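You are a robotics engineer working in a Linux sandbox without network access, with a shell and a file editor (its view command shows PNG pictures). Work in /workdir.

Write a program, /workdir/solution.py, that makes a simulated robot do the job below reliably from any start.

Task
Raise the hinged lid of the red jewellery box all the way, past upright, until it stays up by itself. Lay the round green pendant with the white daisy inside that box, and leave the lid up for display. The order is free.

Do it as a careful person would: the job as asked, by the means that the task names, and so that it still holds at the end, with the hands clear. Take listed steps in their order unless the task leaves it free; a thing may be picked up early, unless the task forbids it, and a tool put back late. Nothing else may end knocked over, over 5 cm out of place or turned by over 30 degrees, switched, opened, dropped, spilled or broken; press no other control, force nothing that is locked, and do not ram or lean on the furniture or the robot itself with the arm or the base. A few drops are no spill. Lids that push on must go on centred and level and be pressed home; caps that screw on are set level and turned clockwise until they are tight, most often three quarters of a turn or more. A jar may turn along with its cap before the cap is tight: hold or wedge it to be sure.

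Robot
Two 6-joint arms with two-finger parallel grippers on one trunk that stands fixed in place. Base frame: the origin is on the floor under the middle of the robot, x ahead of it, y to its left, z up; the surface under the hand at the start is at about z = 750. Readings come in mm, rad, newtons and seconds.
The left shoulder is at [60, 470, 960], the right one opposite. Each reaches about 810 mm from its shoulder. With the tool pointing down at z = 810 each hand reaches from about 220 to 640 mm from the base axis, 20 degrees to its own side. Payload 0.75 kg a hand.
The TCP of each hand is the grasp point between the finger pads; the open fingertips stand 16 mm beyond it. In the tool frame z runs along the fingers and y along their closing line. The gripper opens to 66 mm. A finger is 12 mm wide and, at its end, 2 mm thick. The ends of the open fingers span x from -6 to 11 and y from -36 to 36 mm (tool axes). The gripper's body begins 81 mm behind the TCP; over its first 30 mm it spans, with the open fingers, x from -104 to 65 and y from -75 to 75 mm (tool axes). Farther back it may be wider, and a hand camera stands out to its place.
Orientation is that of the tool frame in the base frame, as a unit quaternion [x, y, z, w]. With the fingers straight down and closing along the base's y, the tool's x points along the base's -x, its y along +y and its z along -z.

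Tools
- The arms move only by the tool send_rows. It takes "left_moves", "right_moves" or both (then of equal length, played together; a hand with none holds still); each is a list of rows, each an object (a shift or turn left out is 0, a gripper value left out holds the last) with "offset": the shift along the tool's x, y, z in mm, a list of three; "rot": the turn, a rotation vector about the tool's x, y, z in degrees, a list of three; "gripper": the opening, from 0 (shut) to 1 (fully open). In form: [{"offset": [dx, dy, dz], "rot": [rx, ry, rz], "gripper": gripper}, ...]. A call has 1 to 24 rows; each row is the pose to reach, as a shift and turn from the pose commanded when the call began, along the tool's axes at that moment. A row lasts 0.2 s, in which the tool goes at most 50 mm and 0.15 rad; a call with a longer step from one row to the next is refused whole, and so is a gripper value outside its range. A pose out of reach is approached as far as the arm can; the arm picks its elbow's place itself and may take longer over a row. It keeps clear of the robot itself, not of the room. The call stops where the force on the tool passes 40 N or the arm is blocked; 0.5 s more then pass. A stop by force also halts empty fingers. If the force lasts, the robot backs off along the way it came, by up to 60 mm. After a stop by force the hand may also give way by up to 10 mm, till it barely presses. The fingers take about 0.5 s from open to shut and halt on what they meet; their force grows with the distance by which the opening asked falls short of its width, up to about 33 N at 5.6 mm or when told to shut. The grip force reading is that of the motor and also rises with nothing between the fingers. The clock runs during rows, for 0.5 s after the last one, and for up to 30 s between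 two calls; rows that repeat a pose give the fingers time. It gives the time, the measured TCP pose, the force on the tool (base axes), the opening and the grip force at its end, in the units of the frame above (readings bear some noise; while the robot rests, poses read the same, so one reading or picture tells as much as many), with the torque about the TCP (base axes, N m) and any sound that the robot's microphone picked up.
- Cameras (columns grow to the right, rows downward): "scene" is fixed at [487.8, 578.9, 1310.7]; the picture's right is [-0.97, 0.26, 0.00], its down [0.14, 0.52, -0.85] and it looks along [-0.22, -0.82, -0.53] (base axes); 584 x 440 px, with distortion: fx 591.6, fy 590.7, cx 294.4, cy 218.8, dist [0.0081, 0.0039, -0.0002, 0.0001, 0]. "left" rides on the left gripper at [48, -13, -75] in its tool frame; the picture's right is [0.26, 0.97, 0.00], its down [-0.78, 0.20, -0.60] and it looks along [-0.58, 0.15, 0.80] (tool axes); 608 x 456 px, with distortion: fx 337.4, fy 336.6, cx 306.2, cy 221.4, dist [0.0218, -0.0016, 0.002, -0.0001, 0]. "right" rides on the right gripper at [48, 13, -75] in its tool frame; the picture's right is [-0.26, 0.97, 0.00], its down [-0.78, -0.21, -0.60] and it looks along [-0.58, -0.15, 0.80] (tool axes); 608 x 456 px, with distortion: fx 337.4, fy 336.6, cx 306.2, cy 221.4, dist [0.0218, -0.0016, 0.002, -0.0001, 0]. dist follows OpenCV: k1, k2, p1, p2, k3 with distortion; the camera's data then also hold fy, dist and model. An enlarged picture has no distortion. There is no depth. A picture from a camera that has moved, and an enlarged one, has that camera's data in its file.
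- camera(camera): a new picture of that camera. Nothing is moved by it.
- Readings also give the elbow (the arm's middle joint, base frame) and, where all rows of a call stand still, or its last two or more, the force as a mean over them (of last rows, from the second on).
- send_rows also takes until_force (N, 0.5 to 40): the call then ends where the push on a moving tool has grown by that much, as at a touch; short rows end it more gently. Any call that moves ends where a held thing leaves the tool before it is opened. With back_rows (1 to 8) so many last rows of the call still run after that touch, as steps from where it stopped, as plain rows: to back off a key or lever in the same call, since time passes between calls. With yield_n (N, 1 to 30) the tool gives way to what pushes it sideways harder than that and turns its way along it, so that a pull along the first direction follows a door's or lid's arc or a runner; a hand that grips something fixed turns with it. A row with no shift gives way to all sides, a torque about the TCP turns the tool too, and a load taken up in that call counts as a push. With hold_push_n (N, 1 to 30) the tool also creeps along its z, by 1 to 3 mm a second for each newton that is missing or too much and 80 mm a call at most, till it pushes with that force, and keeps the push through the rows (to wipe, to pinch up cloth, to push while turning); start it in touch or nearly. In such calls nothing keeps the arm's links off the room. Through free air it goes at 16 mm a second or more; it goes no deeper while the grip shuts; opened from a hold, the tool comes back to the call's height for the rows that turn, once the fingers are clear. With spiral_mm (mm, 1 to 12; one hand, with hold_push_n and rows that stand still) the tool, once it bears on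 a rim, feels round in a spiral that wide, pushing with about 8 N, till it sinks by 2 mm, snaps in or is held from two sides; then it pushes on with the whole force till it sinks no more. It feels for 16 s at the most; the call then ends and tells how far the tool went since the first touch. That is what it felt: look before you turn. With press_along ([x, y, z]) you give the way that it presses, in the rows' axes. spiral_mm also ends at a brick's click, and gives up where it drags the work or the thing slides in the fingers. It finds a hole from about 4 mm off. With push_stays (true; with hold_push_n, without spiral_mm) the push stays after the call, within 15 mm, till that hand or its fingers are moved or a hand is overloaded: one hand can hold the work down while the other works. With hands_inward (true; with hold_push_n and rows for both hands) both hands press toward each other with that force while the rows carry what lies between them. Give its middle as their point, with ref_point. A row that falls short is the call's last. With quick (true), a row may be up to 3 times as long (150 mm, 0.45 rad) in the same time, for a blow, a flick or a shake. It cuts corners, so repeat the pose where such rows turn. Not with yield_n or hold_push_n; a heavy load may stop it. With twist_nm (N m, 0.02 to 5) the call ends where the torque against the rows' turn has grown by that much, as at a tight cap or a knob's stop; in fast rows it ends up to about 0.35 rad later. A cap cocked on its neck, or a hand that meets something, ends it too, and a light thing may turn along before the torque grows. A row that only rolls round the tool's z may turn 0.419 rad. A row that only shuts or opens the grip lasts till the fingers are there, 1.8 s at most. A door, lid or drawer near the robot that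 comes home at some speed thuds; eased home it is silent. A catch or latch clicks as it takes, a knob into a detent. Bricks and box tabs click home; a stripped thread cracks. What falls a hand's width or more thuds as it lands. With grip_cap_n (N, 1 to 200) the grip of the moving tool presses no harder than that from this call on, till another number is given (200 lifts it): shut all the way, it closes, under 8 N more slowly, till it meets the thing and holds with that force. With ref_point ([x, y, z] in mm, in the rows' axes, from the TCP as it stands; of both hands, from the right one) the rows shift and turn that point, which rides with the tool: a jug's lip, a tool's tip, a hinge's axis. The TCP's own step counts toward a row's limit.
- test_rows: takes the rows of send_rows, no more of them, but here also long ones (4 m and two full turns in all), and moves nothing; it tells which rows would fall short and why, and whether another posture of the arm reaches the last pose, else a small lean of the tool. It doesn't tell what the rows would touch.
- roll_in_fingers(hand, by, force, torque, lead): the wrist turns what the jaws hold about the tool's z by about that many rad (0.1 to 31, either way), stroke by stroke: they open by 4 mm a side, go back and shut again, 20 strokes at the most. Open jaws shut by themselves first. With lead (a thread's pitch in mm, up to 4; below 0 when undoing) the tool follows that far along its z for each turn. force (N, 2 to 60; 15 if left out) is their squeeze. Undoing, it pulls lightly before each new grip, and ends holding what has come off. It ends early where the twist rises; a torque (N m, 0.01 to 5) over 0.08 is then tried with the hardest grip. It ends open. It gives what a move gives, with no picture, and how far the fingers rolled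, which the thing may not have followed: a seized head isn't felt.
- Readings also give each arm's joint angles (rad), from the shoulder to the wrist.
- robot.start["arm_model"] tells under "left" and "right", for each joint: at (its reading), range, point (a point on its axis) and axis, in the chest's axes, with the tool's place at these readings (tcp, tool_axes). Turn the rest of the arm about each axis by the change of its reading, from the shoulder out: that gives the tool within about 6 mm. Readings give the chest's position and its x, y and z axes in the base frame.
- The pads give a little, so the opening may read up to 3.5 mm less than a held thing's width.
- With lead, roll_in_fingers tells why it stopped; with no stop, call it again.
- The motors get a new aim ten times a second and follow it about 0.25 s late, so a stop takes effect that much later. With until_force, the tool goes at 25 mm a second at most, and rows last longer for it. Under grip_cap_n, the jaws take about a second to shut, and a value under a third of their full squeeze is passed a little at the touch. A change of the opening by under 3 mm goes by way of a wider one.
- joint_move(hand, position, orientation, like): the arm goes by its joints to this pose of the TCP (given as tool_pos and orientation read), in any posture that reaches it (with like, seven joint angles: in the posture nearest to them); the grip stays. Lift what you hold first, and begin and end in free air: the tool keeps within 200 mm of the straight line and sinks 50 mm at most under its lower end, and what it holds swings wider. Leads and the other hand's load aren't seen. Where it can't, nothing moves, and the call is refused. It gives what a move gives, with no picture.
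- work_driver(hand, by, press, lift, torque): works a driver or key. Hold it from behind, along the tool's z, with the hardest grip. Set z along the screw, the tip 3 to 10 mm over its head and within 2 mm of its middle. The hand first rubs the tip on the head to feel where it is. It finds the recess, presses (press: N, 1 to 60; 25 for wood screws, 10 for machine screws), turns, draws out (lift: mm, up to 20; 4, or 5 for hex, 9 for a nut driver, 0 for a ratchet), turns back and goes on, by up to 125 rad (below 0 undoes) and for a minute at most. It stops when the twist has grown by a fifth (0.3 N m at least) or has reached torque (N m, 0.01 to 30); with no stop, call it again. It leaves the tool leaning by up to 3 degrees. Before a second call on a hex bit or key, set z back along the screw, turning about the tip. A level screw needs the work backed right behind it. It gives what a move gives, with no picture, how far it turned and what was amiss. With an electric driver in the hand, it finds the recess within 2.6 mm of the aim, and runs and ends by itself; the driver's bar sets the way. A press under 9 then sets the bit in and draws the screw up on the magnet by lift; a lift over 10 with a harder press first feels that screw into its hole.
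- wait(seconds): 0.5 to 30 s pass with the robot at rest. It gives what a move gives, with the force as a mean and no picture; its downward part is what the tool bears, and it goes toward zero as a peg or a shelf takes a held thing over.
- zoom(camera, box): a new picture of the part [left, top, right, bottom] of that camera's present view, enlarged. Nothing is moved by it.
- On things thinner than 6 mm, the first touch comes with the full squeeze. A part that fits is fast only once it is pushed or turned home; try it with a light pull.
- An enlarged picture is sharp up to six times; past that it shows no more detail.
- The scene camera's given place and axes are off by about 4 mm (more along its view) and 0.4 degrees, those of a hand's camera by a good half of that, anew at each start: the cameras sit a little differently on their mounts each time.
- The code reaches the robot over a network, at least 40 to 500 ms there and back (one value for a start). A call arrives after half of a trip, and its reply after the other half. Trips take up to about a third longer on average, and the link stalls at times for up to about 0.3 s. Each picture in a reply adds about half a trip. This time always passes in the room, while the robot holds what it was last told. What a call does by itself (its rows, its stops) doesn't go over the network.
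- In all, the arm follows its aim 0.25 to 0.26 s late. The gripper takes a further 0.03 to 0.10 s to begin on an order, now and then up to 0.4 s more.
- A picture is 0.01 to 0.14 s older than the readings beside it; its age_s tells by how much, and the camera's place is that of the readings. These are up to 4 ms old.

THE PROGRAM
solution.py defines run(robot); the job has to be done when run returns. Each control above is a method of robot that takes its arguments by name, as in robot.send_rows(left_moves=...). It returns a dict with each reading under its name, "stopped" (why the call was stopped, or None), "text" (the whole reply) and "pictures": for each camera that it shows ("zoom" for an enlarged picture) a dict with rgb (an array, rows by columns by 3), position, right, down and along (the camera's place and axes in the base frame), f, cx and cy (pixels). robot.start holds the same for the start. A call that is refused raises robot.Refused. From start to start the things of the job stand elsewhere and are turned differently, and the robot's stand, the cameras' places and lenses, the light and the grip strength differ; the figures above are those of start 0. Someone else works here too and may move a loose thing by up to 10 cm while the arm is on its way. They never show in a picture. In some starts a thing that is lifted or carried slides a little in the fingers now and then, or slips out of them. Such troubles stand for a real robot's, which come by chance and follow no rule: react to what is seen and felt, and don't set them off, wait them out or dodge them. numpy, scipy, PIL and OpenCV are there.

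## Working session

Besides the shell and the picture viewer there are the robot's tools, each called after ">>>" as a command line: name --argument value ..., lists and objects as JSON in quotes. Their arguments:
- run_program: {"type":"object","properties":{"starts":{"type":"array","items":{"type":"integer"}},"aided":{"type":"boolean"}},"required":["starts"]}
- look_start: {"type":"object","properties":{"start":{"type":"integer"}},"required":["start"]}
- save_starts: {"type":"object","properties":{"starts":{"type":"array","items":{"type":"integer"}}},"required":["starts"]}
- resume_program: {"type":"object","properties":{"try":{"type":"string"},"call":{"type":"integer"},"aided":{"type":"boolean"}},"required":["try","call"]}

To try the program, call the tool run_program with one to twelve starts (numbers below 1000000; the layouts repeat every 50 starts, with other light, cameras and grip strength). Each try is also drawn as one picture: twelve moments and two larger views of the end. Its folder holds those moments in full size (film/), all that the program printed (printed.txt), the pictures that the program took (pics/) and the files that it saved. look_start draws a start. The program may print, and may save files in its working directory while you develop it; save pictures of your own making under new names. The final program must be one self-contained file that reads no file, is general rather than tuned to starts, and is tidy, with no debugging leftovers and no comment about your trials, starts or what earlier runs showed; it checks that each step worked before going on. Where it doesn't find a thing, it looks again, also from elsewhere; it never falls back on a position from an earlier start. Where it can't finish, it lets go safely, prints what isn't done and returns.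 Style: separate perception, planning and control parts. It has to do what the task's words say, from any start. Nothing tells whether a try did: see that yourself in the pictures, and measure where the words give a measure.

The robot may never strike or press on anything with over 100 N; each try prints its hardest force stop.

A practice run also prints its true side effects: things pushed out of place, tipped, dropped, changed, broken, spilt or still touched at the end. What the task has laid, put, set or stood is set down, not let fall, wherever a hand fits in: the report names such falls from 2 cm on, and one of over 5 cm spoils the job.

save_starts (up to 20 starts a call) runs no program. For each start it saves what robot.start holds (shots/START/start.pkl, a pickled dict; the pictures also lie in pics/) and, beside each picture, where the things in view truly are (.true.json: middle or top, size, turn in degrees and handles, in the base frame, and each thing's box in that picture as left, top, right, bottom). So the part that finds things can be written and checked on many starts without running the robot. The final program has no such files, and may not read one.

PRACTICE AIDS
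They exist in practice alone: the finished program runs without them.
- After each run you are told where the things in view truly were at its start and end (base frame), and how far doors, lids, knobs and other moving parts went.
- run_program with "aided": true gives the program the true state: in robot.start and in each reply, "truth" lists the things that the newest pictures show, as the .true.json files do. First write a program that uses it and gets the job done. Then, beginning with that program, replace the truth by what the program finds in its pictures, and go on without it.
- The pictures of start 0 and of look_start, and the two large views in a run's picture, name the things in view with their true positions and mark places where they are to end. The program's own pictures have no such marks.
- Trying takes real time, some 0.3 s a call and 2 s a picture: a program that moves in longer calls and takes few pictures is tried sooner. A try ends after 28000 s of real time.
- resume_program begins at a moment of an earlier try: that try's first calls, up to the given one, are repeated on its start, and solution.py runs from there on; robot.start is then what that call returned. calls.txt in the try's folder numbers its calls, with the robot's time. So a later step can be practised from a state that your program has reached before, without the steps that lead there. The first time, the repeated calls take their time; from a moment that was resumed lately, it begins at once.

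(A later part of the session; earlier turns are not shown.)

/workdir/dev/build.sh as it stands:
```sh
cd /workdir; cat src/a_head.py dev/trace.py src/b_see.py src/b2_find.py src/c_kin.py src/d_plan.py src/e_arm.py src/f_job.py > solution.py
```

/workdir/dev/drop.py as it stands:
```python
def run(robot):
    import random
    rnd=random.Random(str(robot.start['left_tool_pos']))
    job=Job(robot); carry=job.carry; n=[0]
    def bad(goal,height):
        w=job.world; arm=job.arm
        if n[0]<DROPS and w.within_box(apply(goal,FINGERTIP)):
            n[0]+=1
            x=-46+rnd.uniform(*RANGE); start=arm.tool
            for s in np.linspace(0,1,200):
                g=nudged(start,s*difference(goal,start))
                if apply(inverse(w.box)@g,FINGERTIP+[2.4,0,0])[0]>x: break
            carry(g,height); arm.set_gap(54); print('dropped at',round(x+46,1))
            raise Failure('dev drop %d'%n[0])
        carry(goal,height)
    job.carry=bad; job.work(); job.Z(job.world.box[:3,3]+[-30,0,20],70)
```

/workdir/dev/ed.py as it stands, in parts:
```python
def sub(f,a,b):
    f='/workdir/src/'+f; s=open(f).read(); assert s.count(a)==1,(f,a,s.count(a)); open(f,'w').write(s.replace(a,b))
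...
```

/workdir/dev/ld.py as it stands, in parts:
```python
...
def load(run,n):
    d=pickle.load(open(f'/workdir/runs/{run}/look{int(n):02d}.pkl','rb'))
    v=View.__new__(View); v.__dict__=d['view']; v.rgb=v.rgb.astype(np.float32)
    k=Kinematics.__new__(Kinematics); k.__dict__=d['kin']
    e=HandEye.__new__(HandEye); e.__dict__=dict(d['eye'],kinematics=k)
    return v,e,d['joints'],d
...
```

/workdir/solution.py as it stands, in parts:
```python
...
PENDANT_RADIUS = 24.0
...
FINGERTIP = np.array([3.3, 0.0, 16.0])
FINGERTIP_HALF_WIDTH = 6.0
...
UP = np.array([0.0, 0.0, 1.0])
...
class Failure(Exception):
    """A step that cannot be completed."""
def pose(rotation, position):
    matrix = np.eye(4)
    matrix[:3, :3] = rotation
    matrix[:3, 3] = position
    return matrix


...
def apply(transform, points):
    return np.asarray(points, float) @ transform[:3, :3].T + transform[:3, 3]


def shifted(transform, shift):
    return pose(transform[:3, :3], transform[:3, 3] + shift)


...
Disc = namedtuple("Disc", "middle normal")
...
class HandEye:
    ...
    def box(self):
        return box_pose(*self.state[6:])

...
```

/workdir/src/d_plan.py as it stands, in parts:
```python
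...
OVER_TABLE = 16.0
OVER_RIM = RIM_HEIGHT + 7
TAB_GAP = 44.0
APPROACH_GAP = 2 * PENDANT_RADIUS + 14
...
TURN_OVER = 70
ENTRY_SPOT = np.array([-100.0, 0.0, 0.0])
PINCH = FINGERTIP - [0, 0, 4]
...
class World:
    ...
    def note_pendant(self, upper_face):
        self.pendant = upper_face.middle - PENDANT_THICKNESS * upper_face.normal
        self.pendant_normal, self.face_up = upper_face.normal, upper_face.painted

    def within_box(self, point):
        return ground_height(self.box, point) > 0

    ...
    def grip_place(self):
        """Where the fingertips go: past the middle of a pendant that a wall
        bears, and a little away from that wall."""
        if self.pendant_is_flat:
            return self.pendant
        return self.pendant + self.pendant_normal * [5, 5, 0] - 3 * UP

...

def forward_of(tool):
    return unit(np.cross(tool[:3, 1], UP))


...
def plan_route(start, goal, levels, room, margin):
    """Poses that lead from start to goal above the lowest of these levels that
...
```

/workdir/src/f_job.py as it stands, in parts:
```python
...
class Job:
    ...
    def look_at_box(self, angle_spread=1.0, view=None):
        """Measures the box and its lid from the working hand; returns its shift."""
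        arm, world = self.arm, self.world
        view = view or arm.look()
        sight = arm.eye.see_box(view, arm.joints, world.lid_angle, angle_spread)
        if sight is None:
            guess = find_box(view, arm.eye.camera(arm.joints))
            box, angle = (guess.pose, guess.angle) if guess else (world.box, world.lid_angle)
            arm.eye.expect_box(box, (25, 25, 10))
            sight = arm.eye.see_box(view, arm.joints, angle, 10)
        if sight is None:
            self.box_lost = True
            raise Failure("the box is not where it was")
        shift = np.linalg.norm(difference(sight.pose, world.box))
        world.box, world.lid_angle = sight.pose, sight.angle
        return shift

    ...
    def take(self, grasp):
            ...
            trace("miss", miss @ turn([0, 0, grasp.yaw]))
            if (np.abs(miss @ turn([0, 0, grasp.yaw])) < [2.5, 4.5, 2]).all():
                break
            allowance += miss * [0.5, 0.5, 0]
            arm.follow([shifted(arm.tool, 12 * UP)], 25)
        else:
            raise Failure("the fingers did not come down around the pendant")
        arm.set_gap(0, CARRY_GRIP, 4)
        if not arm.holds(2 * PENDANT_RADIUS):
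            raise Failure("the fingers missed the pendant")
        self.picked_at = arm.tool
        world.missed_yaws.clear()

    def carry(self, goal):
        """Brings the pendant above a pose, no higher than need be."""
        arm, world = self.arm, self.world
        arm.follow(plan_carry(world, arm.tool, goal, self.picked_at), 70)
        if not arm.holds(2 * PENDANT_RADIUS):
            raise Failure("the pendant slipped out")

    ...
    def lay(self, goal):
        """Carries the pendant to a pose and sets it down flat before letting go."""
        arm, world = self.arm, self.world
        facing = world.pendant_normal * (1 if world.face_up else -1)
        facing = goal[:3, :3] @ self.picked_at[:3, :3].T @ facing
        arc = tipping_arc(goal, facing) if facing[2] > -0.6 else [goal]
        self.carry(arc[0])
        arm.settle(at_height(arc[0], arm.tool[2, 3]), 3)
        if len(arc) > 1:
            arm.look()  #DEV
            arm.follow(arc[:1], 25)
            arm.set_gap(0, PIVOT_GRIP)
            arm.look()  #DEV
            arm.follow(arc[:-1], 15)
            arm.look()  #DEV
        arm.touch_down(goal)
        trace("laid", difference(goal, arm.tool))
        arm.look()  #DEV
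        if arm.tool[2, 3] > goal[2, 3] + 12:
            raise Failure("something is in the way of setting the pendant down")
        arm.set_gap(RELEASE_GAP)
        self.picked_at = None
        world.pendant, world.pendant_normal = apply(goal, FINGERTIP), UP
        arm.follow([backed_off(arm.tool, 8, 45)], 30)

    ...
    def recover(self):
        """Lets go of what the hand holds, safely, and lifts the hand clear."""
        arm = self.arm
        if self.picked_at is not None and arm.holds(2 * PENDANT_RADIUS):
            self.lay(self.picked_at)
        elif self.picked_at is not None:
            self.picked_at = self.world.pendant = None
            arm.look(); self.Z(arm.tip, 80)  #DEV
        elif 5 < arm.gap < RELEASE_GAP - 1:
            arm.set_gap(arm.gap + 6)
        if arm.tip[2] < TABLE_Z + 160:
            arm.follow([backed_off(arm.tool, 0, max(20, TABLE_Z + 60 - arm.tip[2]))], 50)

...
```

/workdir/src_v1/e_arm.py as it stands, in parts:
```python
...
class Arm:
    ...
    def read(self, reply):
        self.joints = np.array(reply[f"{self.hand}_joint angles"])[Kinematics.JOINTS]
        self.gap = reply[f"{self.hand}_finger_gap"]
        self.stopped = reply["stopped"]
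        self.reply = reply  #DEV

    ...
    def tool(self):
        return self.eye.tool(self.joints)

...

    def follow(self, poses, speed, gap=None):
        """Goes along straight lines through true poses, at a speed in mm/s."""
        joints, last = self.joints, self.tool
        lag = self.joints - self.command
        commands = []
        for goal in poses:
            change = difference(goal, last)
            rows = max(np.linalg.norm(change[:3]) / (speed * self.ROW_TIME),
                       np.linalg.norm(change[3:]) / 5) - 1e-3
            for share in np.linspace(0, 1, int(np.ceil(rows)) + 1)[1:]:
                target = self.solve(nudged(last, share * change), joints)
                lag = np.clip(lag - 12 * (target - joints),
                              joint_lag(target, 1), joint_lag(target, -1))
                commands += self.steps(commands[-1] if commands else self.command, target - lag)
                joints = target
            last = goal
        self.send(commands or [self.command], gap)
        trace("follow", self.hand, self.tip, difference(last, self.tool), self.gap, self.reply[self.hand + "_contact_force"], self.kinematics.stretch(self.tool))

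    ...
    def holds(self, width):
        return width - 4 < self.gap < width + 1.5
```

```bash
cd /workdir && python3 - <<'EOF'
exec(open('dev/ed.py').read())
f='d_plan.py'
s=open('src/'+f).read().rstrip()+'''


def plan_carry(world, start, goal):
    """Poses that bring the held pendant just above a pose, never higher than need be."""
    def with_tips_at(tool, z):
        return shifted(tool, (z - lowest_tip(tool)) * UP)

    table = world.box[2, 3]
    crossing = world.within_box(apply(start, FINGERTIP)) != world.within_box(apply(goal, FINGERTIP))
    lifted = max(world.grip_place[2] + 7, table + (OVER_RIM if crossing else OVER_TABLE))
    above = with_tips_at(goal, max(lifted, lowest_tip(goal) + HOVER))
    levels = [with_tips_at(start, max(lifted, table + z))[2, 3] for z in (0, OVER_RIM, 100, 140)]
    return plan_route(start, above, levels, world.room_for_load, 5) + [shifted(goal, HOVER * UP)]


'''
open('src/'+f,'w').write(s)
sub(f,'def forward_of','''def lowest_tip(tool):
    return apply(tool, FINGERTIP)[2] - FINGERTIP_HALF_WIDTH * abs(tool[2, 0])


def forward_of''')
sub(f,'TAB_GAP = ','HOVER = 10.0\nTAB_GAP = ')
sub(f,'[-100.0, 0.0, 0.0]','[-100.0, 0.0, OVER_RIM - HOVER]')
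f='e_arm.py'
sub(f,'''    def follow(self, poses, speed, gap=None):
        """Goes along straight lines through true poses, at a speed in mm/s."""''','''    def follow(self, poses, speeds, gap=None):
        """Goes along straight lines through true poses, at one speed (mm/s) or one for each."""''')
sub(f,'for goal in poses:','for goal, speed in zip(poses, np.broadcast_to(speeds, len(poses))):')
sub(f,'change[3:]) / 5) - 1e-3','change[3:]) / 6.5) - 1e-3')
f='f_job.py'
sub(f,'''        arm, world = self.arm, self.world
        arm.follow(plan_carry(world, arm.tool, goal, self.picked_at), 70)
''','''        arm = self.arm
        route = plan_carry(self.world, arm.tool, goal)
        arm.follow(route, [60] + [120] * (len(route) - 2) + [60])
''')
sub(f,'"""Brings the pendant above a pose, no higher than need be."""','"""Brings the pendant just above a pose."""')
sub(f,'''        if not arm.holds(2 * PENDANT_RADIUS):
            raise Failure("the fingers missed the pendant")
        self.picked_at = arm.tool
''','''        self.picked_at = arm.tool
        if not arm.holds(2 * PENDANT_RADIUS):
            raise Failure("the fingers missed the pendant")
''')
sub(f,'''            self.picked_at = self.world.pendant = None
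''','''            self.picked_at = self.world.pendant = None
            self.world.dropped_at = arm.tip
''')
sub(f,'''        world.pendant, world.pendant_normal = apply(goal, FINGERTIP), UP
''','''        world.note_pendant(Disc(apply(goal, FINGERTIP), UP, facing[2] > -0.6))
''')
EOF
sed -i 's/def bad(goal,height)/def bad(goal)/; s/carry(g,height);/arm.follow([at_height(g,start[2,3])],120);/; s/carry(goal,height)/carry(goal)/; s/x=-46+rnd.uniform(\*RANGE)/x=-46+OFFS.get(round(robot.start["left_tool_pos"][0]),rnd.uniform(*RANGE))/' dev/drop.py
cat > dev/mkdrop.py <<'EOF'
import sys,pickle,os
os.system('sh dev/build.sh')
o={round(pickle.load(open(f'shots/{a.split(":")[0]}/start.pkl','rb'))['left_tool_pos'][0]):float(a.split(':')[1]) for a in sys.argv[1:]}
assert len(o)==len(sys.argv)-1
open('solution.py','a').write(f'\nDROPS=1;RANGE=(-22,22);OFFS={o}\n'+open('dev/drop.py').read())
EOF
python3 dev/mkdrop.py 4:-9 7:9 11:17 15:0 8:-13
```

```text
(no output)
```

>>> run_program --starts '[4,7,11,15,8]'

```text
start 4: the program crashed; ended at 178 s after 97 calls; force stops 0; side effects: daisy pendant is still touched; picture: runs/016_start4/film.png
truly, at the start (base frame, mm): red jewellery box lid middle [389.0, 70.0, 788.0], turned to -0.0 degrees (shut 0.0, open 105.0); daisy pendant middle [350.0, -75.0, 751.0], turned -89.0 degrees; red jewellery box inside top [390.0, 70.0, 755.0], turned -90.0 degrees; flat paint brush middle [405.0, 285.0, 754.0], turned -98.0 degrees; resin brush middle [438.0, 285.0, 753.0], turned -94.0 degrees; red jewellery box middle [390.0, 70.0, 767.0], turned -90.0 degrees; half-painted pendant middle [450.0, -51.0, 751.0], turned -90.0 degrees; mixing dish middle [540.0, 250.0, 763.0], turned -60.0 degrees; green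 paint jar middle [518.0, -120.0, 768.0], turned -98.0 degrees; fine paint brush middle [486.0, -170.0, 753.0], turned 117.0 degrees; green paint jar lid middle [502.0, -147.0, 755.0], turned -90.0 degrees; orange paint jar lid middle [664.0, 153.0, 785.0], turned -124.0 degrees; yellow pendant middle [480.0, 510.0, 805.0], turned -90.0 degrees; yellow paint jar lid middle [655.0, 78.0, 785.0], turned -68.0 degrees; square pendant blank middle [600.0, 360.0, 752.0], turned -84.0 degrees; banding wheel middle [480.0, 510.0, 798.0], turned to -0.0 degrees (shut 0.0, open 360.0)
truly, at the end (base frame, mm): red jewellery box lid middle [465.0, 69.0, 833.0], turned to 105.0 degrees (shut 0.0, open 105.0); daisy pendant middle [150.0, 232.0, 894.0], turned 94.0 degrees; red jewellery box inside top [396.0, 69.0, 755.0], turned -90.0 degrees; wooden liner brush middle [415.0, -395.0, 753.0], turned 103.0 degrees; sponge middle [430.0, -550.0, 766.0]; cotton bud middle [485.0, -410.0, 752.0], turned 70.0 degrees; flat paint brush middle [405.0, 285.0, 754.0], turned -98.0 degrees; blue paint jar lid middle [525.0, -325.0, 785.0], turned -80.0 degrees; cotton bud middle [508.0, -435.0, 752.0], turned 81.0 degrees; red jewellery box middle [396.0, 69.0, 767.0], turned -90.0 degrees; blue paint jar middle [525.0, -325.0, 768.0], turned -80.0 degrees; resin brush middle [438.0, 285.0, 753.0], turned -94.0 degrees; necklace middle [522.0, -512.0, 752.0], turned -90.0 degrees; water glass middle [600.0, -415.0, 787.0], turned -90.0 degrees; fine paint brush middle [486.0, -170.0, 753.0], turned 117.0 degrees; green paint jar lid middle [502.0, -147.0, 755.0], turned -90.0 degrees
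truly, parts that move: red jewellery box lid turns from 0 (shut) to 105 (open) degrees: -0 at the start, -0 to 105 on the way, 105 at the end; banding wheel turns from 0 (shut) to 360 (open) degrees: -0 at the start, -0 to -0 on the way, -0 at the end
dropped at -9.0
dev drop 1
the left hand cannot reach [289.  91. 787.]
row 5 steps farther than a row can; nothing moved
row 5 steps farther than a row can; nothing moved
row 5 steps farther than a row can; nothing moved
Traceback (most recent call last):
  File "solution.py", line 1650, in run
    job.carry=bad; job.work(); job.Z(job.world.box[:3,3]+[-30,0,20],70)
                   ~~~~~~~~^^
  File "solution.py", line 1626, in work
    self.recover()
    ~~~~~~~~~~~~^^
  File "solution.py", line 1600, in recover
    self.lay(self.picked_at)
    ~~~~~~~~^^^^^^^^^^^^^^^^
  File "solution.py", line 1555, in lay
    self.carry(arc[0])
    ~~~~~~~~~~^^^^^^^^
  File "solution.py", line 1649, in bad
    carry(goal)
    ~~~~~^^^^^^
  File "solution.py", line 1534, in carry
    arm.follow(route, [60] + [120] * (len(route) - 2) + [60])
    ~~~~~~~~~~^^^^^^^^^^^^^^^^^^^^^^^^^^^^^^^^^^^^^^^^^^^^^^^
  File "solution.py", line 1204, in follow
    self.send(commands or [self.command], gap)
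    ~~~~~~~~~^^^^^^^^^^^^^^^^^^^^^^^^^^^^^^^^^
  File "solution.py", line 1178, in send
    self.read(self.robot.send_rows(**{f"{self.hand}_moves": rows}, **options))
              ~~~~~~~~~~~~~~~~~~~~^^^^^^^^^^^^^^^^^^^^^^^^^^^^^^^^^^^^^^^^^^^
Refused: row 5 steps farther than a row can; nothing moved

start 7: the program ran to its end; ended at 106 s after 65 calls; force stops 0; side effects: none; picture: runs/016_start7/film.png
truly, at the start (base frame, mm): red jewellery box lid middle [439.0, 20.0, 788.0], turned to -0.0 degrees (shut 0.0, open 105.0); daisy pendant middle [407.0, -170.0, 751.0], turned 77.0 degrees; red jewellery box inside top [440.0, 20.0, 755.0], turned -90.0 degrees; flat paint brush middle [455.0, 235.0, 754.0], turned -98.0 degrees; red jewellery box middle [440.0, 20.0, 767.0], turned -90.0 degrees; resin brush middle [488.0, 235.0, 753.0], turned -94.0 degrees; half-painted pendant middle [500.0, -101.0, 751.0], turned -90.0 degrees; fine paint brush middle [536.0, -220.0, 753.0], turned 117.0 degrees; green paint jar middle [568.0, -170.0, 768.0], turned -98.0 degrees; green paint jar lid middle [552.0, -197.0, 755.0], turned -90.0 degrees; mixing dish middle [590.0, 200.0, 763.0], turned -60.0 degrees; blue paint jar middle [575.0, -375.0, 768.0], turned -80.0 degrees; wooden liner brush middle [465.0, -445.0, 753.0], turned 103.0 degrees; yellow pendant middle [530.0, 460.0, 805.0], turned -90.0 degrees; banding wheel middle [530.0, 460.0, 798.0], turned to -0.0 degrees (shut 0.0, open 360.0); red and white earring middle [647.0, -274.0, 751.0], turned 122.0 degrees
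truly, at the end (base frame, mm): red jewellery box lid middle [510.0, 17.0, 833.0], turned to 105.0 degrees (shut 0.0, open 105.0); daisy pendant middle [441.0, 22.0, 756.0], turned 129.0 degrees; red jewellery box inside top [442.0, 17.0, 755.0], turned -90.0 degrees; wooden liner brush middle [465.0, -445.0, 753.0], turned 103.0 degrees; flat paint brush middle [455.0, 235.0, 754.0], turned -98.0 degrees; cotton bud middle [535.0, -460.0, 752.0], turned 70.0 degrees; resin brush middle [488.0, 235.0, 753.0], turned -94.0 degrees; blue paint jar lid middle [575.0, -375.0, 785.0], turned -80.0 degrees; sponge middle [480.0, -600.0, 766.0]; blue paint jar middle [575.0, -375.0, 768.0], turned -80.0 degrees; cotton bud middle [558.0, -485.0, 752.0], turned 81.0 degrees; fine paint brush middle [536.0, -220.0, 753.0], turned 117.0 degrees; necklace middle [572.0, -562.0, 752.0], turned -90.0 degrees; green paint jar lid middle [552.0, -197.0, 755.0], turned -90.0 degrees; water glass middle [650.0, -465.0, 787.0], turned -90.0 degrees; mixing dish middle [590.0, 200.0, 763.0], turned -60.0 degrees
truly, parts that move: red jewellery box lid turns from 0 (shut) to 105 (open) degrees: -0 at the start, -0 to 105 on the way, 105 at the end; banding wheel turns from 0 (shut) to 360 (open) degrees: -0 at the start, -0 to -0 on the way, -0 at the end
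the pendant is not where it was
dropped at 9.0
dev drop 1
the pendant is out of reach
the pendant is out of reach
the pendant is out of reach
NOT DONE

start 11: the program ran to its end; ended at 413 s after 211 calls; force stops 3, the hardest at 40 N; side effects: none; picture: runs/016_start11/film.png
truly, at the start (base frame, mm): red jewellery box lid middle [389.0, 70.0, 788.0], turned to -0.0 degrees (shut 0.0, open 105.0); daisy pendant middle [388.0, -133.0, 751.0], turned 123.0 degrees; red jewellery box inside top [390.0, 70.0, 755.0], turned -90.0 degrees; half-painted pendant middle [450.0, -51.0, 751.0], turned -90.0 degrees; green paint jar middle [518.0, -120.0, 768.0], turned -98.0 degrees; fine paint brush middle [486.0, -170.0, 753.0], turned 117.0 degrees; flat paint brush middle [405.0, 285.0, 754.0], turned -98.0 degrees; red jewellery box middle [390.0, 70.0, 767.0], turned -90.0 degrees; green paint jar lid middle [502.0, -147.0, 755.0], turned -90.0 degrees; resin brush middle [438.0, 285.0, 753.0], turned -94.0 degrees; mixing dish middle [540.0, 250.0, 763.0], turned -60.0 degrees; red and white earring middle [597.0, -224.0, 751.0], turned 122.0 degrees; orange paint jar lid middle [664.0, 153.0, 785.0], turned -124.0 degrees; wooden liner brush middle [415.0, -395.0, 753.0], turned 103.0 degrees; yellow paint jar lid middle [655.0, 78.0, 785.0], turned -68.0 degrees; square pendant blank middle [600.0, 360.0, 752.0], turned -84.0 degrees
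truly, at the end (base frame, mm): red jewellery box lid middle [419.0, 69.0, 833.0], turned to 105.0 degrees (shut 0.0, open 105.0); daisy pendant middle [322.0, 65.0, 772.0], turned 95.0 degrees; wooden liner brush middle [415.0, -395.0, 753.0], turned 103.0 degrees; flat paint brush middle [405.0, 285.0, 754.0], turned -98.0 degrees; resin brush middle [438.0, 285.0, 753.0], turned -94.0 degrees; pencil middle [380.0, 570.0, 754.0], turned -86.0 degrees; sponge middle [430.0, -550.0, 766.0]; cotton bud middle [485.0, -410.0, 752.0], turned 70.0 degrees; banding wheel base middle [480.0, 510.0, 768.0], turned -90.0 degrees; blue paint jar lid middle [525.0, -325.0, 785.0], turned -80.0 degrees; cotton bud middle [508.0, -435.0, 752.0], turned 81.0 degrees; blue paint jar middle [525.0, -325.0, 768.0], turned -80.0 degrees; necklace middle [522.0, -512.0, 752.0], turned -90.0 degrees; mixing dish middle [540.0, 250.0, 763.0], turned -60.0 degrees; water glass middle [600.0, -415.0, 787.0], turned -90.0 degrees; fine paint brush middle [486.0, -170.0, 753.0], turned 117.0 degrees
truly, parts that move: red jewellery box lid turns from 0 (shut) to 105 (open) degrees: -0 at the start, -0 to 105 on the way, 105 at the end; banding wheel turns from 0 (shut) to 360 (open) degrees: -0 at the start, -0 to -0 on the way, -0 at the end
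dropped at 17.0
dev drop 1
the box has moved
stopped in row 5 (left hand): the force on the tool passed its limit at 40 N (the readings are from after the stop); the commanded pose is now the measured one
stopped in row 5 (left hand): the force on the tool passed its limit at 40 N (the readings are from after the stop); the commanded pose is now the measured one
stopped in row 5 (left hand): the force on the tool passed its limit at 40 N (the readings are from after the stop); the commanded pose is now the measured one
NOT DONE

start 15: the program ran to its end; ended at 122 s after 79 calls; force stops 0; side effects: none; picture: runs/016_start15/film.png
truly, at the start (base frame, mm): red jewellery box lid middle [389.0, 120.0, 788.0], turned to -0.0 degrees (shut 0.0, open 105.0); daisy pendant middle [216.0, -24.0, 751.0], turned 159.0 degrees; red jewellery box inside top [390.0, 120.0, 755.0], turned -90.0 degrees; flat paint brush middle [405.0, 335.0, 754.0], turned -98.0 degrees; half-painted pendant middle [450.0, -1.0, 751.0], turned -90.0 degrees; red jewellery box middle [390.0, 120.0, 767.0], turned -90.0 degrees; resin brush middle [438.0, 335.0, 753.0], turned -94.0 degrees; green paint jar middle [518.0, -70.0, 768.0], turned -98.0 degrees; fine paint brush middle [486.0, -120.0, 753.0], turned 117.0 degrees; green paint jar lid middle [502.0, -97.0, 755.0], turned -90.0 degrees; mixing dish middle [540.0, 300.0, 763.0], turned -60.0 degrees; blue paint jar lid middle [525.0, -275.0, 785.0], turned -80.0 degrees; yellow pendant middle [480.0, 560.0, 805.0], turned -90.0 degrees; banding wheel middle [480.0, 560.0, 798.0], turned to -0.0 degrees (shut 0.0, open 360.0)
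truly, at the end (base frame, mm): red jewellery box lid middle [462.0, 117.0, 833.0], turned to 105.0 degrees (shut 0.0, open 105.0); daisy pendant middle [402.0, 112.0, 756.0], turned -102.0 degrees; red jewellery box inside top [394.0, 118.0, 755.0], turned -90.0 degrees; flat paint brush middle [405.0, 335.0, 754.0], turned -98.0 degrees; wooden liner brush middle [415.0, -345.0, 753.0], turned 103.0 degrees; sponge middle [430.0, -500.0, 766.0]; resin brush middle [438.0, 335.0, 753.0], turned -94.0 degrees; cotton bud middle [485.0, -360.0, 752.0], turned 70.0 degrees; cotton bud middle [508.0, -385.0, 752.0], turned 81.0 degrees; necklace middle [522.0, -462.0, 752.0], turned -90.0 degrees; blue paint jar lid middle [525.0, -275.0, 785.0], turned -80.0 degrees; blue paint jar middle [525.0, -275.0, 768.0], turned -80.0 degrees; mixing dish middle [540.0, 300.0, 763.0], turned -60.0 degrees; red jewellery box middle [394.0, 118.0, 767.0], turned -90.0 degrees; water glass middle [600.0, -365.0, 787.0], turned -90.0 degrees; fine paint brush middle [486.0, -120.0, 753.0], turned 117.0 degrees
truly, parts that move: red jewellery box lid turns from 0 (shut) to 105 (open) degrees: -0 at the start, -0 to 105 on the way, 105 at the end; banding wheel turns from 0 (shut) to 360 (open) degrees: -0 at the start, -0 to -0 on the way, -0 at the end
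dropped at 0.0
dev drop 1
done

start 8: the program ran to its end; ended at 165 s after 97 calls; force stops 0; side effects: none; picture: runs/016_start8/film.png
truly, at the start (base frame, mm): red jewellery box lid middle [389.0, 20.0, 788.0], turned to -0.0 degrees (shut 0.0, open 105.0); daisy pendant middle [348.0, -134.0, 751.0], turned -100.0 degrees; red jewellery box inside top [390.0, 20.0, 755.0], turned -90.0 degrees; flat paint brush middle [405.0, 235.0, 754.0], turned -98.0 degrees; resin brush middle [438.0, 235.0, 753.0], turned -94.0 degrees; red jewellery box middle [390.0, 20.0, 767.0], turned -90.0 degrees; mixing dish middle [540.0, 200.0, 763.0], turned -60.0 degrees; yellow pendant middle [480.0, 460.0, 805.0], turned -90.0 degrees; square pendant blank middle [600.0, 310.0, 752.0], turned -84.0 degrees; half-painted pendant middle [450.0, -101.0, 751.0], turned -90.0 degrees; banding wheel middle [480.0, 460.0, 798.0], turned to -0.0 degrees (shut 0.0, open 360.0); orange paint jar lid middle [664.0, 103.0, 785.0], turned -124.0 degrees; green paint jar middle [518.0, -170.0, 768.0], turned -98.0 degrees; fine paint brush middle [486.0, -220.0, 753.0], turned 117.0 degrees; green paint jar lid middle [502.0, -197.0, 755.0], turned -90.0 degrees; orange paint jar middle [664.0, 103.0, 768.0], turned -124.0 degrees
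truly, at the end (base frame, mm): red jewellery box lid middle [463.0, 18.0, 833.0], turned to 105.0 degrees (shut 0.0, open 105.0); daisy pendant middle [407.0, 7.0, 756.0], turned -104.0 degrees; red jewellery box inside top [395.0, 17.0, 755.0], turned -90.0 degrees; wooden liner brush middle [415.0, -445.0, 753.0], turned 103.0 degrees; yellow pendant middle [480.0, 460.0, 805.0], turned -90.0 degrees; banding wheel middle [480.0, 460.0, 798.0], turned to -0.0 degrees (shut 0.0, open 360.0); pencil middle [380.0, 520.0, 754.0], turned -86.0 degrees; banding wheel base middle [480.0, 460.0, 768.0], turned -90.0 degrees; flat paint brush middle [405.0, 235.0, 754.0], turned -98.0 degrees; blue paint jar lid middle [525.0, -375.0, 785.0], turned -80.0 degrees; cotton bud middle [485.0, -460.0, 752.0], turned 70.0 degrees; resin brush middle [438.0, 235.0, 753.0], turned -94.0 degrees; blue paint jar middle [525.0, -375.0, 768.0], turned -80.0 degrees; sponge middle [430.0, -600.0, 766.0]; cotton bud middle [508.0, -485.0, 752.0], turned 81.0 degrees; fine paint brush middle [486.0, -220.0, 753.0], turned 117.0 degrees
truly, parts that move: red jewellery box lid turns from 0 (shut) to 105 (open) degrees: -0 at the start, -0 to 105 on the way, 105 at the end; banding wheel turns from 0 (shut) to 360 (open) degrees: -0 at the start, -0 to -0 on the way, -0 at the end
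dropped at -13.0
dev drop 1
done
```

```bash
cd /workdir && sed -n '/dev drop/,$p' runs/016_start4/trace.txt | grep -vE "^(pendant|box|settle|probe|relax)" | cut -c1-150 | head -60; echo; sed -n '/dev drop/,$p' runs/016_start11/trace.txt | grep -E "^(plan|disc|FAIL|STOP|look)" | cut -c1-130 | head -50
```

```text
FAIL dev drop 1
look 12 right 98.20 [342.8 74.5 797.5]
follow right [344.2 74.7 816.9] [-1.3 -0.2 0.6 -0.1 -0.0 0.2] 53.80 [-0.2 0.9 -8.5] 556.31
follow right [302.0 -4.4 918.8] [0.4 -0.7 1.2 0.1 -0.1 0.1] 65.70 [9.5 18.6 -1.5] 512.99
look 13 right 103.80 [301.0 -4.1 918.5]
plan left -68.92 40 5.38 [-110.0 0.0 0.0] -100.60 -30 False
follow right [281.3 -401.9 959.9] [-1.4 1.9 0.1 0.1 -0.3 -0.1] 65.70 [12.1 3.8 0.6] 305.82
follow left [332.6 144.2 855.6] [-1.3 -0.2 -0.6 0.0 0.1 0.1] 65.70 [-9.1 12.0 2.5] 397.68
look 14 left 112.50 [332.2 143.6 855.4]
follow left [293.3 132.0 853.3] [0.2 -0.1 1.7 0.1 -0.2 0.0] 65.70 [11.2 -13.4 -4.5] 389.44
look 15 left 116.00 [293.3 131.7 853.8]
disc [302.6 77.3 753.2] [-91.5 9.6 2.2] [-22.5 88.9 40.0] 0.90
plan left -68.41 40 2.25 [-110.0 0.0 0.0] -100.85 -30 False
follow left [304.7 78.6 789.2] [-0.7 -6.4 -13.9 -4.4 -0.9 2.5] 65.70 [2.8 -1.6 2.4] 342.54
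jump left [304.5 78.5 794.0] [0.2 0.1 0.2 -0.1 0.2 0.1] 
follow left [308.1 70.3 777.8] [-3.4 0.9 -1.9 -0.2 0.3 0.0] 65.70 [1.3 -2.7 5.0] 337.79
look 16 left 122.50 [307.8 69.6 777.7]
disc [303.5 76.9 753.0] [-90.6 9.2 1.9] [0.0 0.0 100.0] 0.80
follow left [307.1 72.3 762.3] [-1.7 -0.1 -1.3 0.1 0.2 0.1] 61.90 [1.7 -4.6 6.5] 336.09
look 17 left 125.40 [307.0 71.2 762.5]
disc [303.9 75.7 754.7] [-90.2 8.5 3.1] [0.0 0.0 100.0] 0.80
follow left [306.0 72.0 757.3] [-0.5 0.2 -2.2 0.1 0.1 -0.3] 61.90 [-5.2 9.4 8.8] 336.23
look 18 left 134.60 [306.2 69.1 756.2]
disc [304.2 75.6 754.7] [-90.0 8.4 2.9] [0.0 0.0 100.0] 0.79
miss [-3.1 0.6 -0.6]
follow left [306.9 69.4 768.8] [-0.4 -0.1 -0.5 -0.2 0.0 -0.1] 61.90 [6.5 -8.8 -10.9] 337.01
follow left [307.2 72.9 761.9] [-1.6 0.9 -0.7 -0.0 0.3 0.1] 61.90 [0.2 -4.9 4.2] 335.75
look 19 left 139.90 [307.2 72.4 761.9]
disc [304.5 75.8 754.9] [-89.9 8.5 3.1] [0.0 0.0 100.0] 0.80
follow left [306.9 73.2 756.1] [-1.4 0.7 -0.9 -0.0 -0.0 -0.1] 61.90 [-6.6 10.5 8.3] 336.33
look 20 left 148.80 [308.5 69.8 756.4]
disc [304.5 75.5 754.9] [-90.0 8.3 3.0] [0.0 0.0 100.0] 0.80
miss [-3.2 -1.6 -0.7]
follow left [308.6 70.0 768.3] [-0.1 -0.2 0.2 -0.2 -0.1 0.1] 61.90 [5.9 -7.4 -10.9] 337.60
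follow left [305.4 73.5 762.7] [-1.0 1.3 -1.3 0.3 0.4 0.3] 61.90 [0.7 -2.6 5.1] 333.32
look 21 left 153.70 [305.6 72.5 762.8]
disc [304.8 75.5 755.0] [-89.7 8.2 3.1] [0.0 0.0 100.0] 0.80
follow left [306.3 74.6 756.7] [-1.6 0.2 -1.3 -0.2 0.2 -0.3] 61.90 [-7.1 8.6 7.5] 334.61
look 22 left 162.90 [308.1 72.6 756.0]
disc [304.8 75.7 754.9] [-89.8 8.4 2.9] [0.0 0.0 100.0] 0.81
miss [-0.5 -1.9 -0.2]
gap left [308.6 72.6 756.8] 46.80 18.20 [0.2 -1.2 1.1]
follow left [307.5 76.0 772.1] [-16.4 9.8 11.7 64.2 6.2 -25.8] 46.80 [0.9 0.9 -5.9] 350.34
FAIL the left hand cannot reach [289.  91. 787.]
FAIL row 5 steps farther than a row can; nothing moved
FAIL row 5 steps farther than a row can; nothing moved
FAIL row 5 steps farther than a row can; nothing moved

FAIL dev drop 1
look 10 right 74.50 [369.6 73.3 798.8]
look 11 right 78.80 [325.4 -7.2 917.3]
look 12 right 80.90 [365.8 17.3 855.5]
disc [363.8 69.7 777.4] [-31.2 1.3 26.0] [68.4 -0.7 73.0] 0.93
look 13 left 89.60 [330.7 143.1 854.6]
look 14 left 91.50 [326.2 115.6 856.2]
disc [363.6 68.1 775.0] [-29.8 4.1 23.0] [67.7 -0.1 73.6] 0.93
plan pull 3.53 -52.96 10
look 15 left 94.10 [377.7 66.1 807.3]
disc [363.6 69.3 775.0] [-29.8 5.4 23.0] [68.5 -0.5 72.8] 0.93
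look 16 left 106.20 [356.3 108.4 853.6]
disc [362.0 69.3 776.3] [-30.3 4.6 23.4] [67.4 -0.1 73.9] 0.93
look 17 left 109.10 [325.2 116.7 853.7]
disc [362.2 68.0 776.3] [-30.1 3.3 23.4] [66.8 0.3 74.4] 0.93
plan pull 3.76 -63.09 20
look 18 left 111.60 [375.6 64.1 811.4]
disc [362.7 69.3 775.8] [-29.6 4.6 22.9] [67.3 -0.2 73.9] 0.92
look 19 left 123.80 [354.6 110.9 853.1]
disc [359.8 69.2 776.3] [-30.1 4.4 23.1] [66.9 0.2 74.3] 0.93
look 20 left 126.60 [322.0 116.8 854.6]
disc [359.7 68.0 776.3] [-30.2 3.1 23.1] [66.4 0.6 74.8] 0.93
plan pull 3.14 -53.32 10
look 21 left 129.20 [374.5 67.2 806.7]
disc [360.2 69.3 775.8] [-29.7 4.5 22.6] [67.1 0.1 74.1] 0.93
look 22 left 141.40 [353.2 110.7 853.8]
disc [354.1 68.7 776.6] [-29.6 4.2 23.3] [66.6 0.9 74.6] 0.93
look 23 left 144.80 [316.7 116.0 853.7]
disc [354.2 67.4 776.0] [-29.4 2.9 22.7] [66.0 1.2 75.1] 0.94
plan pull 4.00 -53.86 10
look 24 left 147.40 [368.4 65.4 807.6]
disc [354.4 68.8 775.8] [-29.2 4.3 22.5] [66.8 0.6 74.4] 0.92
look 25 left 159.50 [346.3 111.1 852.5]
disc [351.1 68.1 776.4] [-29.5 3.9 23.1] [66.1 1.2 75.0] 0.94
look 26 left 162.40 [313.5 114.3 853.3]
disc [351.2 66.6 776.2] [-29.4 2.4 22.9] [65.5 1.4 75.5] 0.93
plan pull 4.02 -54.20 10
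look 27 left 165.10 [365.0 63.4 807.8]
disc [351.7 68.2 775.8] [-29.0 4.0 22.4] [66.3 1.0 74.8] 0.93
look 28 left 177.40 [344.3 110.0 854.0]
disc [347.8 68.0 776.4] [-29.5 3.8 23.0] [66.0 1.2 75.1] 0.94
look 29 left 180.30 [311.7 116.2 854.3]
disc [347.8 66.6 776.0] [-29.5 2.4 22.7] [65.5 1.5 75.6] 0.94
plan pull 3.94 -54.52 10
look 30 left 182.80 [361.4 65.7 809.1]
disc [348.4 68.2 775.6] [-28.9 4.0 22.2] [66.2 1.1 74.9] 0.93
look 31 left 194.90 [340.1 109.4 852.6]
disc [344.2 67.6 776.4] [-29.5 3.6 23.0] [66.0 1.4 75.1] 0.93
look 32 left 197.60 [306.8 116.2 852.9]
disc [344.3 66.2 776.0] [-29.4 2.1 22.6] [65.5 1.8 75.5] 0.93
```

```bash
cd /workdir && for s in 7 15 8; do echo == $s; sed -n '/dev drop/,$p' runs/016_start$s/trace.txt | grep -E "^(plan|disc|FAIL|STOP|laid|miss)" | cut -c1-130 | head -24; done
```

```text
== 7
FAIL dev drop 1
disc [432.5 27.5 759.0] [-3.6 9.2 8.1] [-67.6 65.5 33.9] 0.90
FAIL the pendant is out of reach
disc [432.6 27.3 758.9] [-3.6 9.0 8.1] [-68.9 63.9 34.1] 0.91
FAIL the pendant is out of reach
disc [432.4 27.4 759.0] [-3.7 9.1 8.2] [-68.1 64.8 34.2] 0.90
FAIL the pendant is out of reach
== 15
FAIL dev drop 1
disc [369.8 113.7 774.8] [-26.9 -3.6 22.9] [61.9 0.2 78.6] 0.94
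plan left 1.13 10 3.04 [8.0 -4.0 5.0] -40 20 True
disc [369.9 113.4 774.0] [-26.8 -3.9 22.1] [61.2 0.6 79.1] 0.94
plan left 1.11 10 3.11 [8.0 -4.0 5.0] -40 20 True
disc [370.0 113.2 774.3] [-26.7 -4.1 22.4] [61.8 -0.2 78.6] 0.94
disc [370.1 113.4 773.8] [-26.6 -3.9 21.9] [61.6 -0.3 78.7] 0.94
disc [369.9 113.3 773.8] [-26.8 -3.9 21.9] [61.6 -0.3 78.8] 0.94
miss [-0.9 2.4 -0.7]
laid [0.2 1.7 1.1 0.2 0.3 0.3]
disc [402.6 113.6 761.9] [6.3 -3.0 9.8] [0.0 0.0 100.0] 0.99
== 8
FAIL dev drop 1
plan left -117.20 20 12.80 [8.0 -8.0 5.0] -40 20 True
disc [332.2 23.2 774.8] [-59.1 10.0 24.5] [-90.5 1.8 42.6] 0.94
plan left 1.18 0 2.49 [-110.0 15.0 0.0] -3.73 0 False
disc [331.4 22.4 774.8] [-59.9 9.2 24.5] [-90.7 0.1 42.2] 0.92
disc [331.5 22.4 774.3] [-59.8 9.2 24.1] [-90.7 0.0 42.2] 0.91
disc [332.1 22.2 774.0] [-59.3 9.0 23.7] [-89.5 -0.5 44.6] 0.91
miss [0.2 -1.2 -0.2]
laid [-0.2 -0.6 -0.2 0.4 0.2 0.0]
plan left -163.41 20 13.88 [8.0 -8.0 5.0] -40 20 True
disc [285.6 29.0 754.9] [-105.7 16.1 4.7] [0.0 0.0 100.0] 0.99
plan left -62.83 20 12.26 [8.0 -8.0 5.0] -40 20 True
disc [286.1 28.8 752.6] [-105.3 15.4 2.3] [0.0 0.0 100.0] 1.00
disc [286.5 28.5 753.2] [-105.3 14.9 2.9] [0.0 0.0 100.0] 0.99
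disc [286.8 28.7 753.4] [-105.2 14.8 3.1] [0.0 0.0 100.0] 0.99
miss [0.7 -0.2 0.0]
laid [-2.7 3.2 -0.8 1.0 0.4 -0.4]
disc [403.2 6.0 760.5] [9.8 -8.3 10.1] [0.0 0.0 100.0] 1.00
```

```bash
cd /workdir && tail -12 runs/016_start4/calls.txt | cut -c1-260; grep -nE "^(plan|FAIL|STOP)" runs/016_start11/trace.txt | tail -14 | cut -c1-140; grep -B8 -m1 STOP runs/016_start11/trace.txt | cut -c1-140; python3 - <<'EOF'
import pickle,numpy as np
np.set_printoptions(precision=2,suppress=True,linewidth=150)
f=open('runs/016_start4/lag.pkl','rb');R=[]
try:
    while 1:R.append(pickle.load(f))
except EOFError: pass
r=R[-1];print(r['j0'],r['c0']);print(r['commands']);print(r['j'])
st=pickle.load(open('shots/0/start.pkl','rb'));print(st['arm_model']['left']['range'])
EOF
```

```text
82 153.7 s send_rows
83 154.1 s camera
84 156.6 s send_rows
85 158.3 s send_rows
86 159.8 s send_rows
87 161.4 s send_rows
88 162.9 s send_rows
89 163.4 s camera
90 167.4 s send_rows
91 169.3 s send_rows
92 175.3 s send_rows
93 176.4 s send_rows
187:plan pull 3.35 -55.76 10
201:plan pull 3.56 -56.11 20
222:FAIL the box has moved
228:plan pull 3.39 -54.85 20
242:plan pull 3.33 -55.29 20
256:plan pull 3.31 -55.61 20
270:plan pull 3.30 -55.95 20
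284:plan pull 3.40 -56.34 20
300:STOP [289.9 50.6 758.0] 47.50 [2.1 -4.5 -1.7]
301:FAIL stopped in row 5 (left hand): the force on the tool passed its limit at 40 N (the readings are from after the stop); the commanded 
309:STOP [286.7 50.4 758.3] 49.20 [5.9 -11.6 -1.1]
310:FAIL stopped in row 5 (left hand): the force on the tool passed its limit at 40 N (the readings are from after the stop); the commanded 
318:STOP [283.0 51.8 758.3] 46.00 [0.5 -2.4 -1.9]
319:FAIL stopped in row 5 (left hand): the force on the tool passed its limit at 40 N (the readings are from after the stop); the commanded 
box 0.78 1.00 4.26 105.95 113 [-0.9 0.2 -0.4 0.4 1.2 -0.4 355.2 64.0 3.5 751.8] [1.7 0.1 -0.5 0.0 -0.2 0.1]
box 0.83 0.99 4.02 -28.76 0 [-0.8 0.2 -0.5 0.4 1.3 -0.4 353.5 61.3 3.7 751.5] [-0.0 0.0 2.1 -0.0 -0.1 -0.0]
disc [324.1 64.3 779.1] [-29.1 4.9 27.6] [65.3 4.3 75.6] 0.93
confirm [-31.1 4.9 25.3] -28.76
leans [15.0 30.0 25.0] -28.76
follow left [286.3 56.3 755.9] [-0.7 0.5 -2.1 0.5 0.2 -0.0] 65.30 [0.4 -2.1 8.2] 450.02
look 61 left 383.00 [285.8 56.6 755.2]
box 0.73 0.96 3.95 -28.81 0 [-0.9 -0.3 -0.2 0.4 1.5 -0.5 349.5 62.3 3.8 752.5] [0.9 0.2 1.7 0.2 -0.3 -0.1]
STOP [289.9 50.6 758.0] 47.50 [2.1 -4.5 -1.7]
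[ 0.94  0.46  2.11  1.54  0.14 -1.77] [ 1.14  0.82  1.26 -0.27  1.51 -0.52]
[[ 1.15  0.83  1.22 -0.35  1.57 -0.46]
 [ 1.16  0.85  1.18 -0.43  1.63 -0.41]
 [ 1.17  0.87  1.15 -0.51  1.68 -0.35]
 [ 1.18  0.88  1.11 -0.59  1.74 -0.3 ]
 [ 1.19  0.9   1.08 -0.67  1.8  -0.24]
 [ 1.2   0.92  1.04 -0.75  1.86 -0.19]
 [ 1.21  0.94  1.   -0.82  1.92 -0.13]
 [ 1.22  0.95  0.97 -0.9   1.98 -0.08]
 [ 1.22  0.97  0.93 -0.98  2.04 -0.02]
 [ 1.23  0.99  0.89 -1.06  2.09  0.03]
 [ 1.24  1.    0.86 -1.14  2.15  0.09]
 [ 1.25  1.02  0.82 -1.22  2.21  0.14]
 [ 1.26  1.04  0.78 -1.3   2.27  0.2 ]
 [ 1.27  1.05  0.75 -1.37  2.33  0.25]
 [ 1.28  1.07  0.71 -1.45  2.39  0.31]
 [ 1.29  1.09  0.68 -1.53  2.44  0.36]
 [ 1.3   1.11  0.64 -1.61  2.5   0.42]
 [ 1.3   1.12  0.6  -1.69  2.56  0.47]
 [ 1.31  1.14  0.57 -1.77  2.62  0.53]
 [ 1.32  1.16  0.53 -1.85  2.68  0.58]
 [ 1.33  1.17  0.49 -1.93  2.74  0.63]
 [ 1.34  1.19  0.46 -2.    2.8   0.69]
 [ 1.35  1.21  0.42 -2.08  2.85  0.74]
 [ 1.35  1.21  0.42 -2.08  2.85  0.74]
 [ 1.35  1.21  0.42 -2.08  2.85  0.74]]
[1.14 0.24 1.92 0.06 1.64 2.74]
[[-3.05433, 3.05433], [-1.81514, 1.22173], [0.0, 0.0], [0.03491, 3.10669], [-3.05433, 3.05433], [-1.8326, 2.19911], [-3.05433, 3.05433]]
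```

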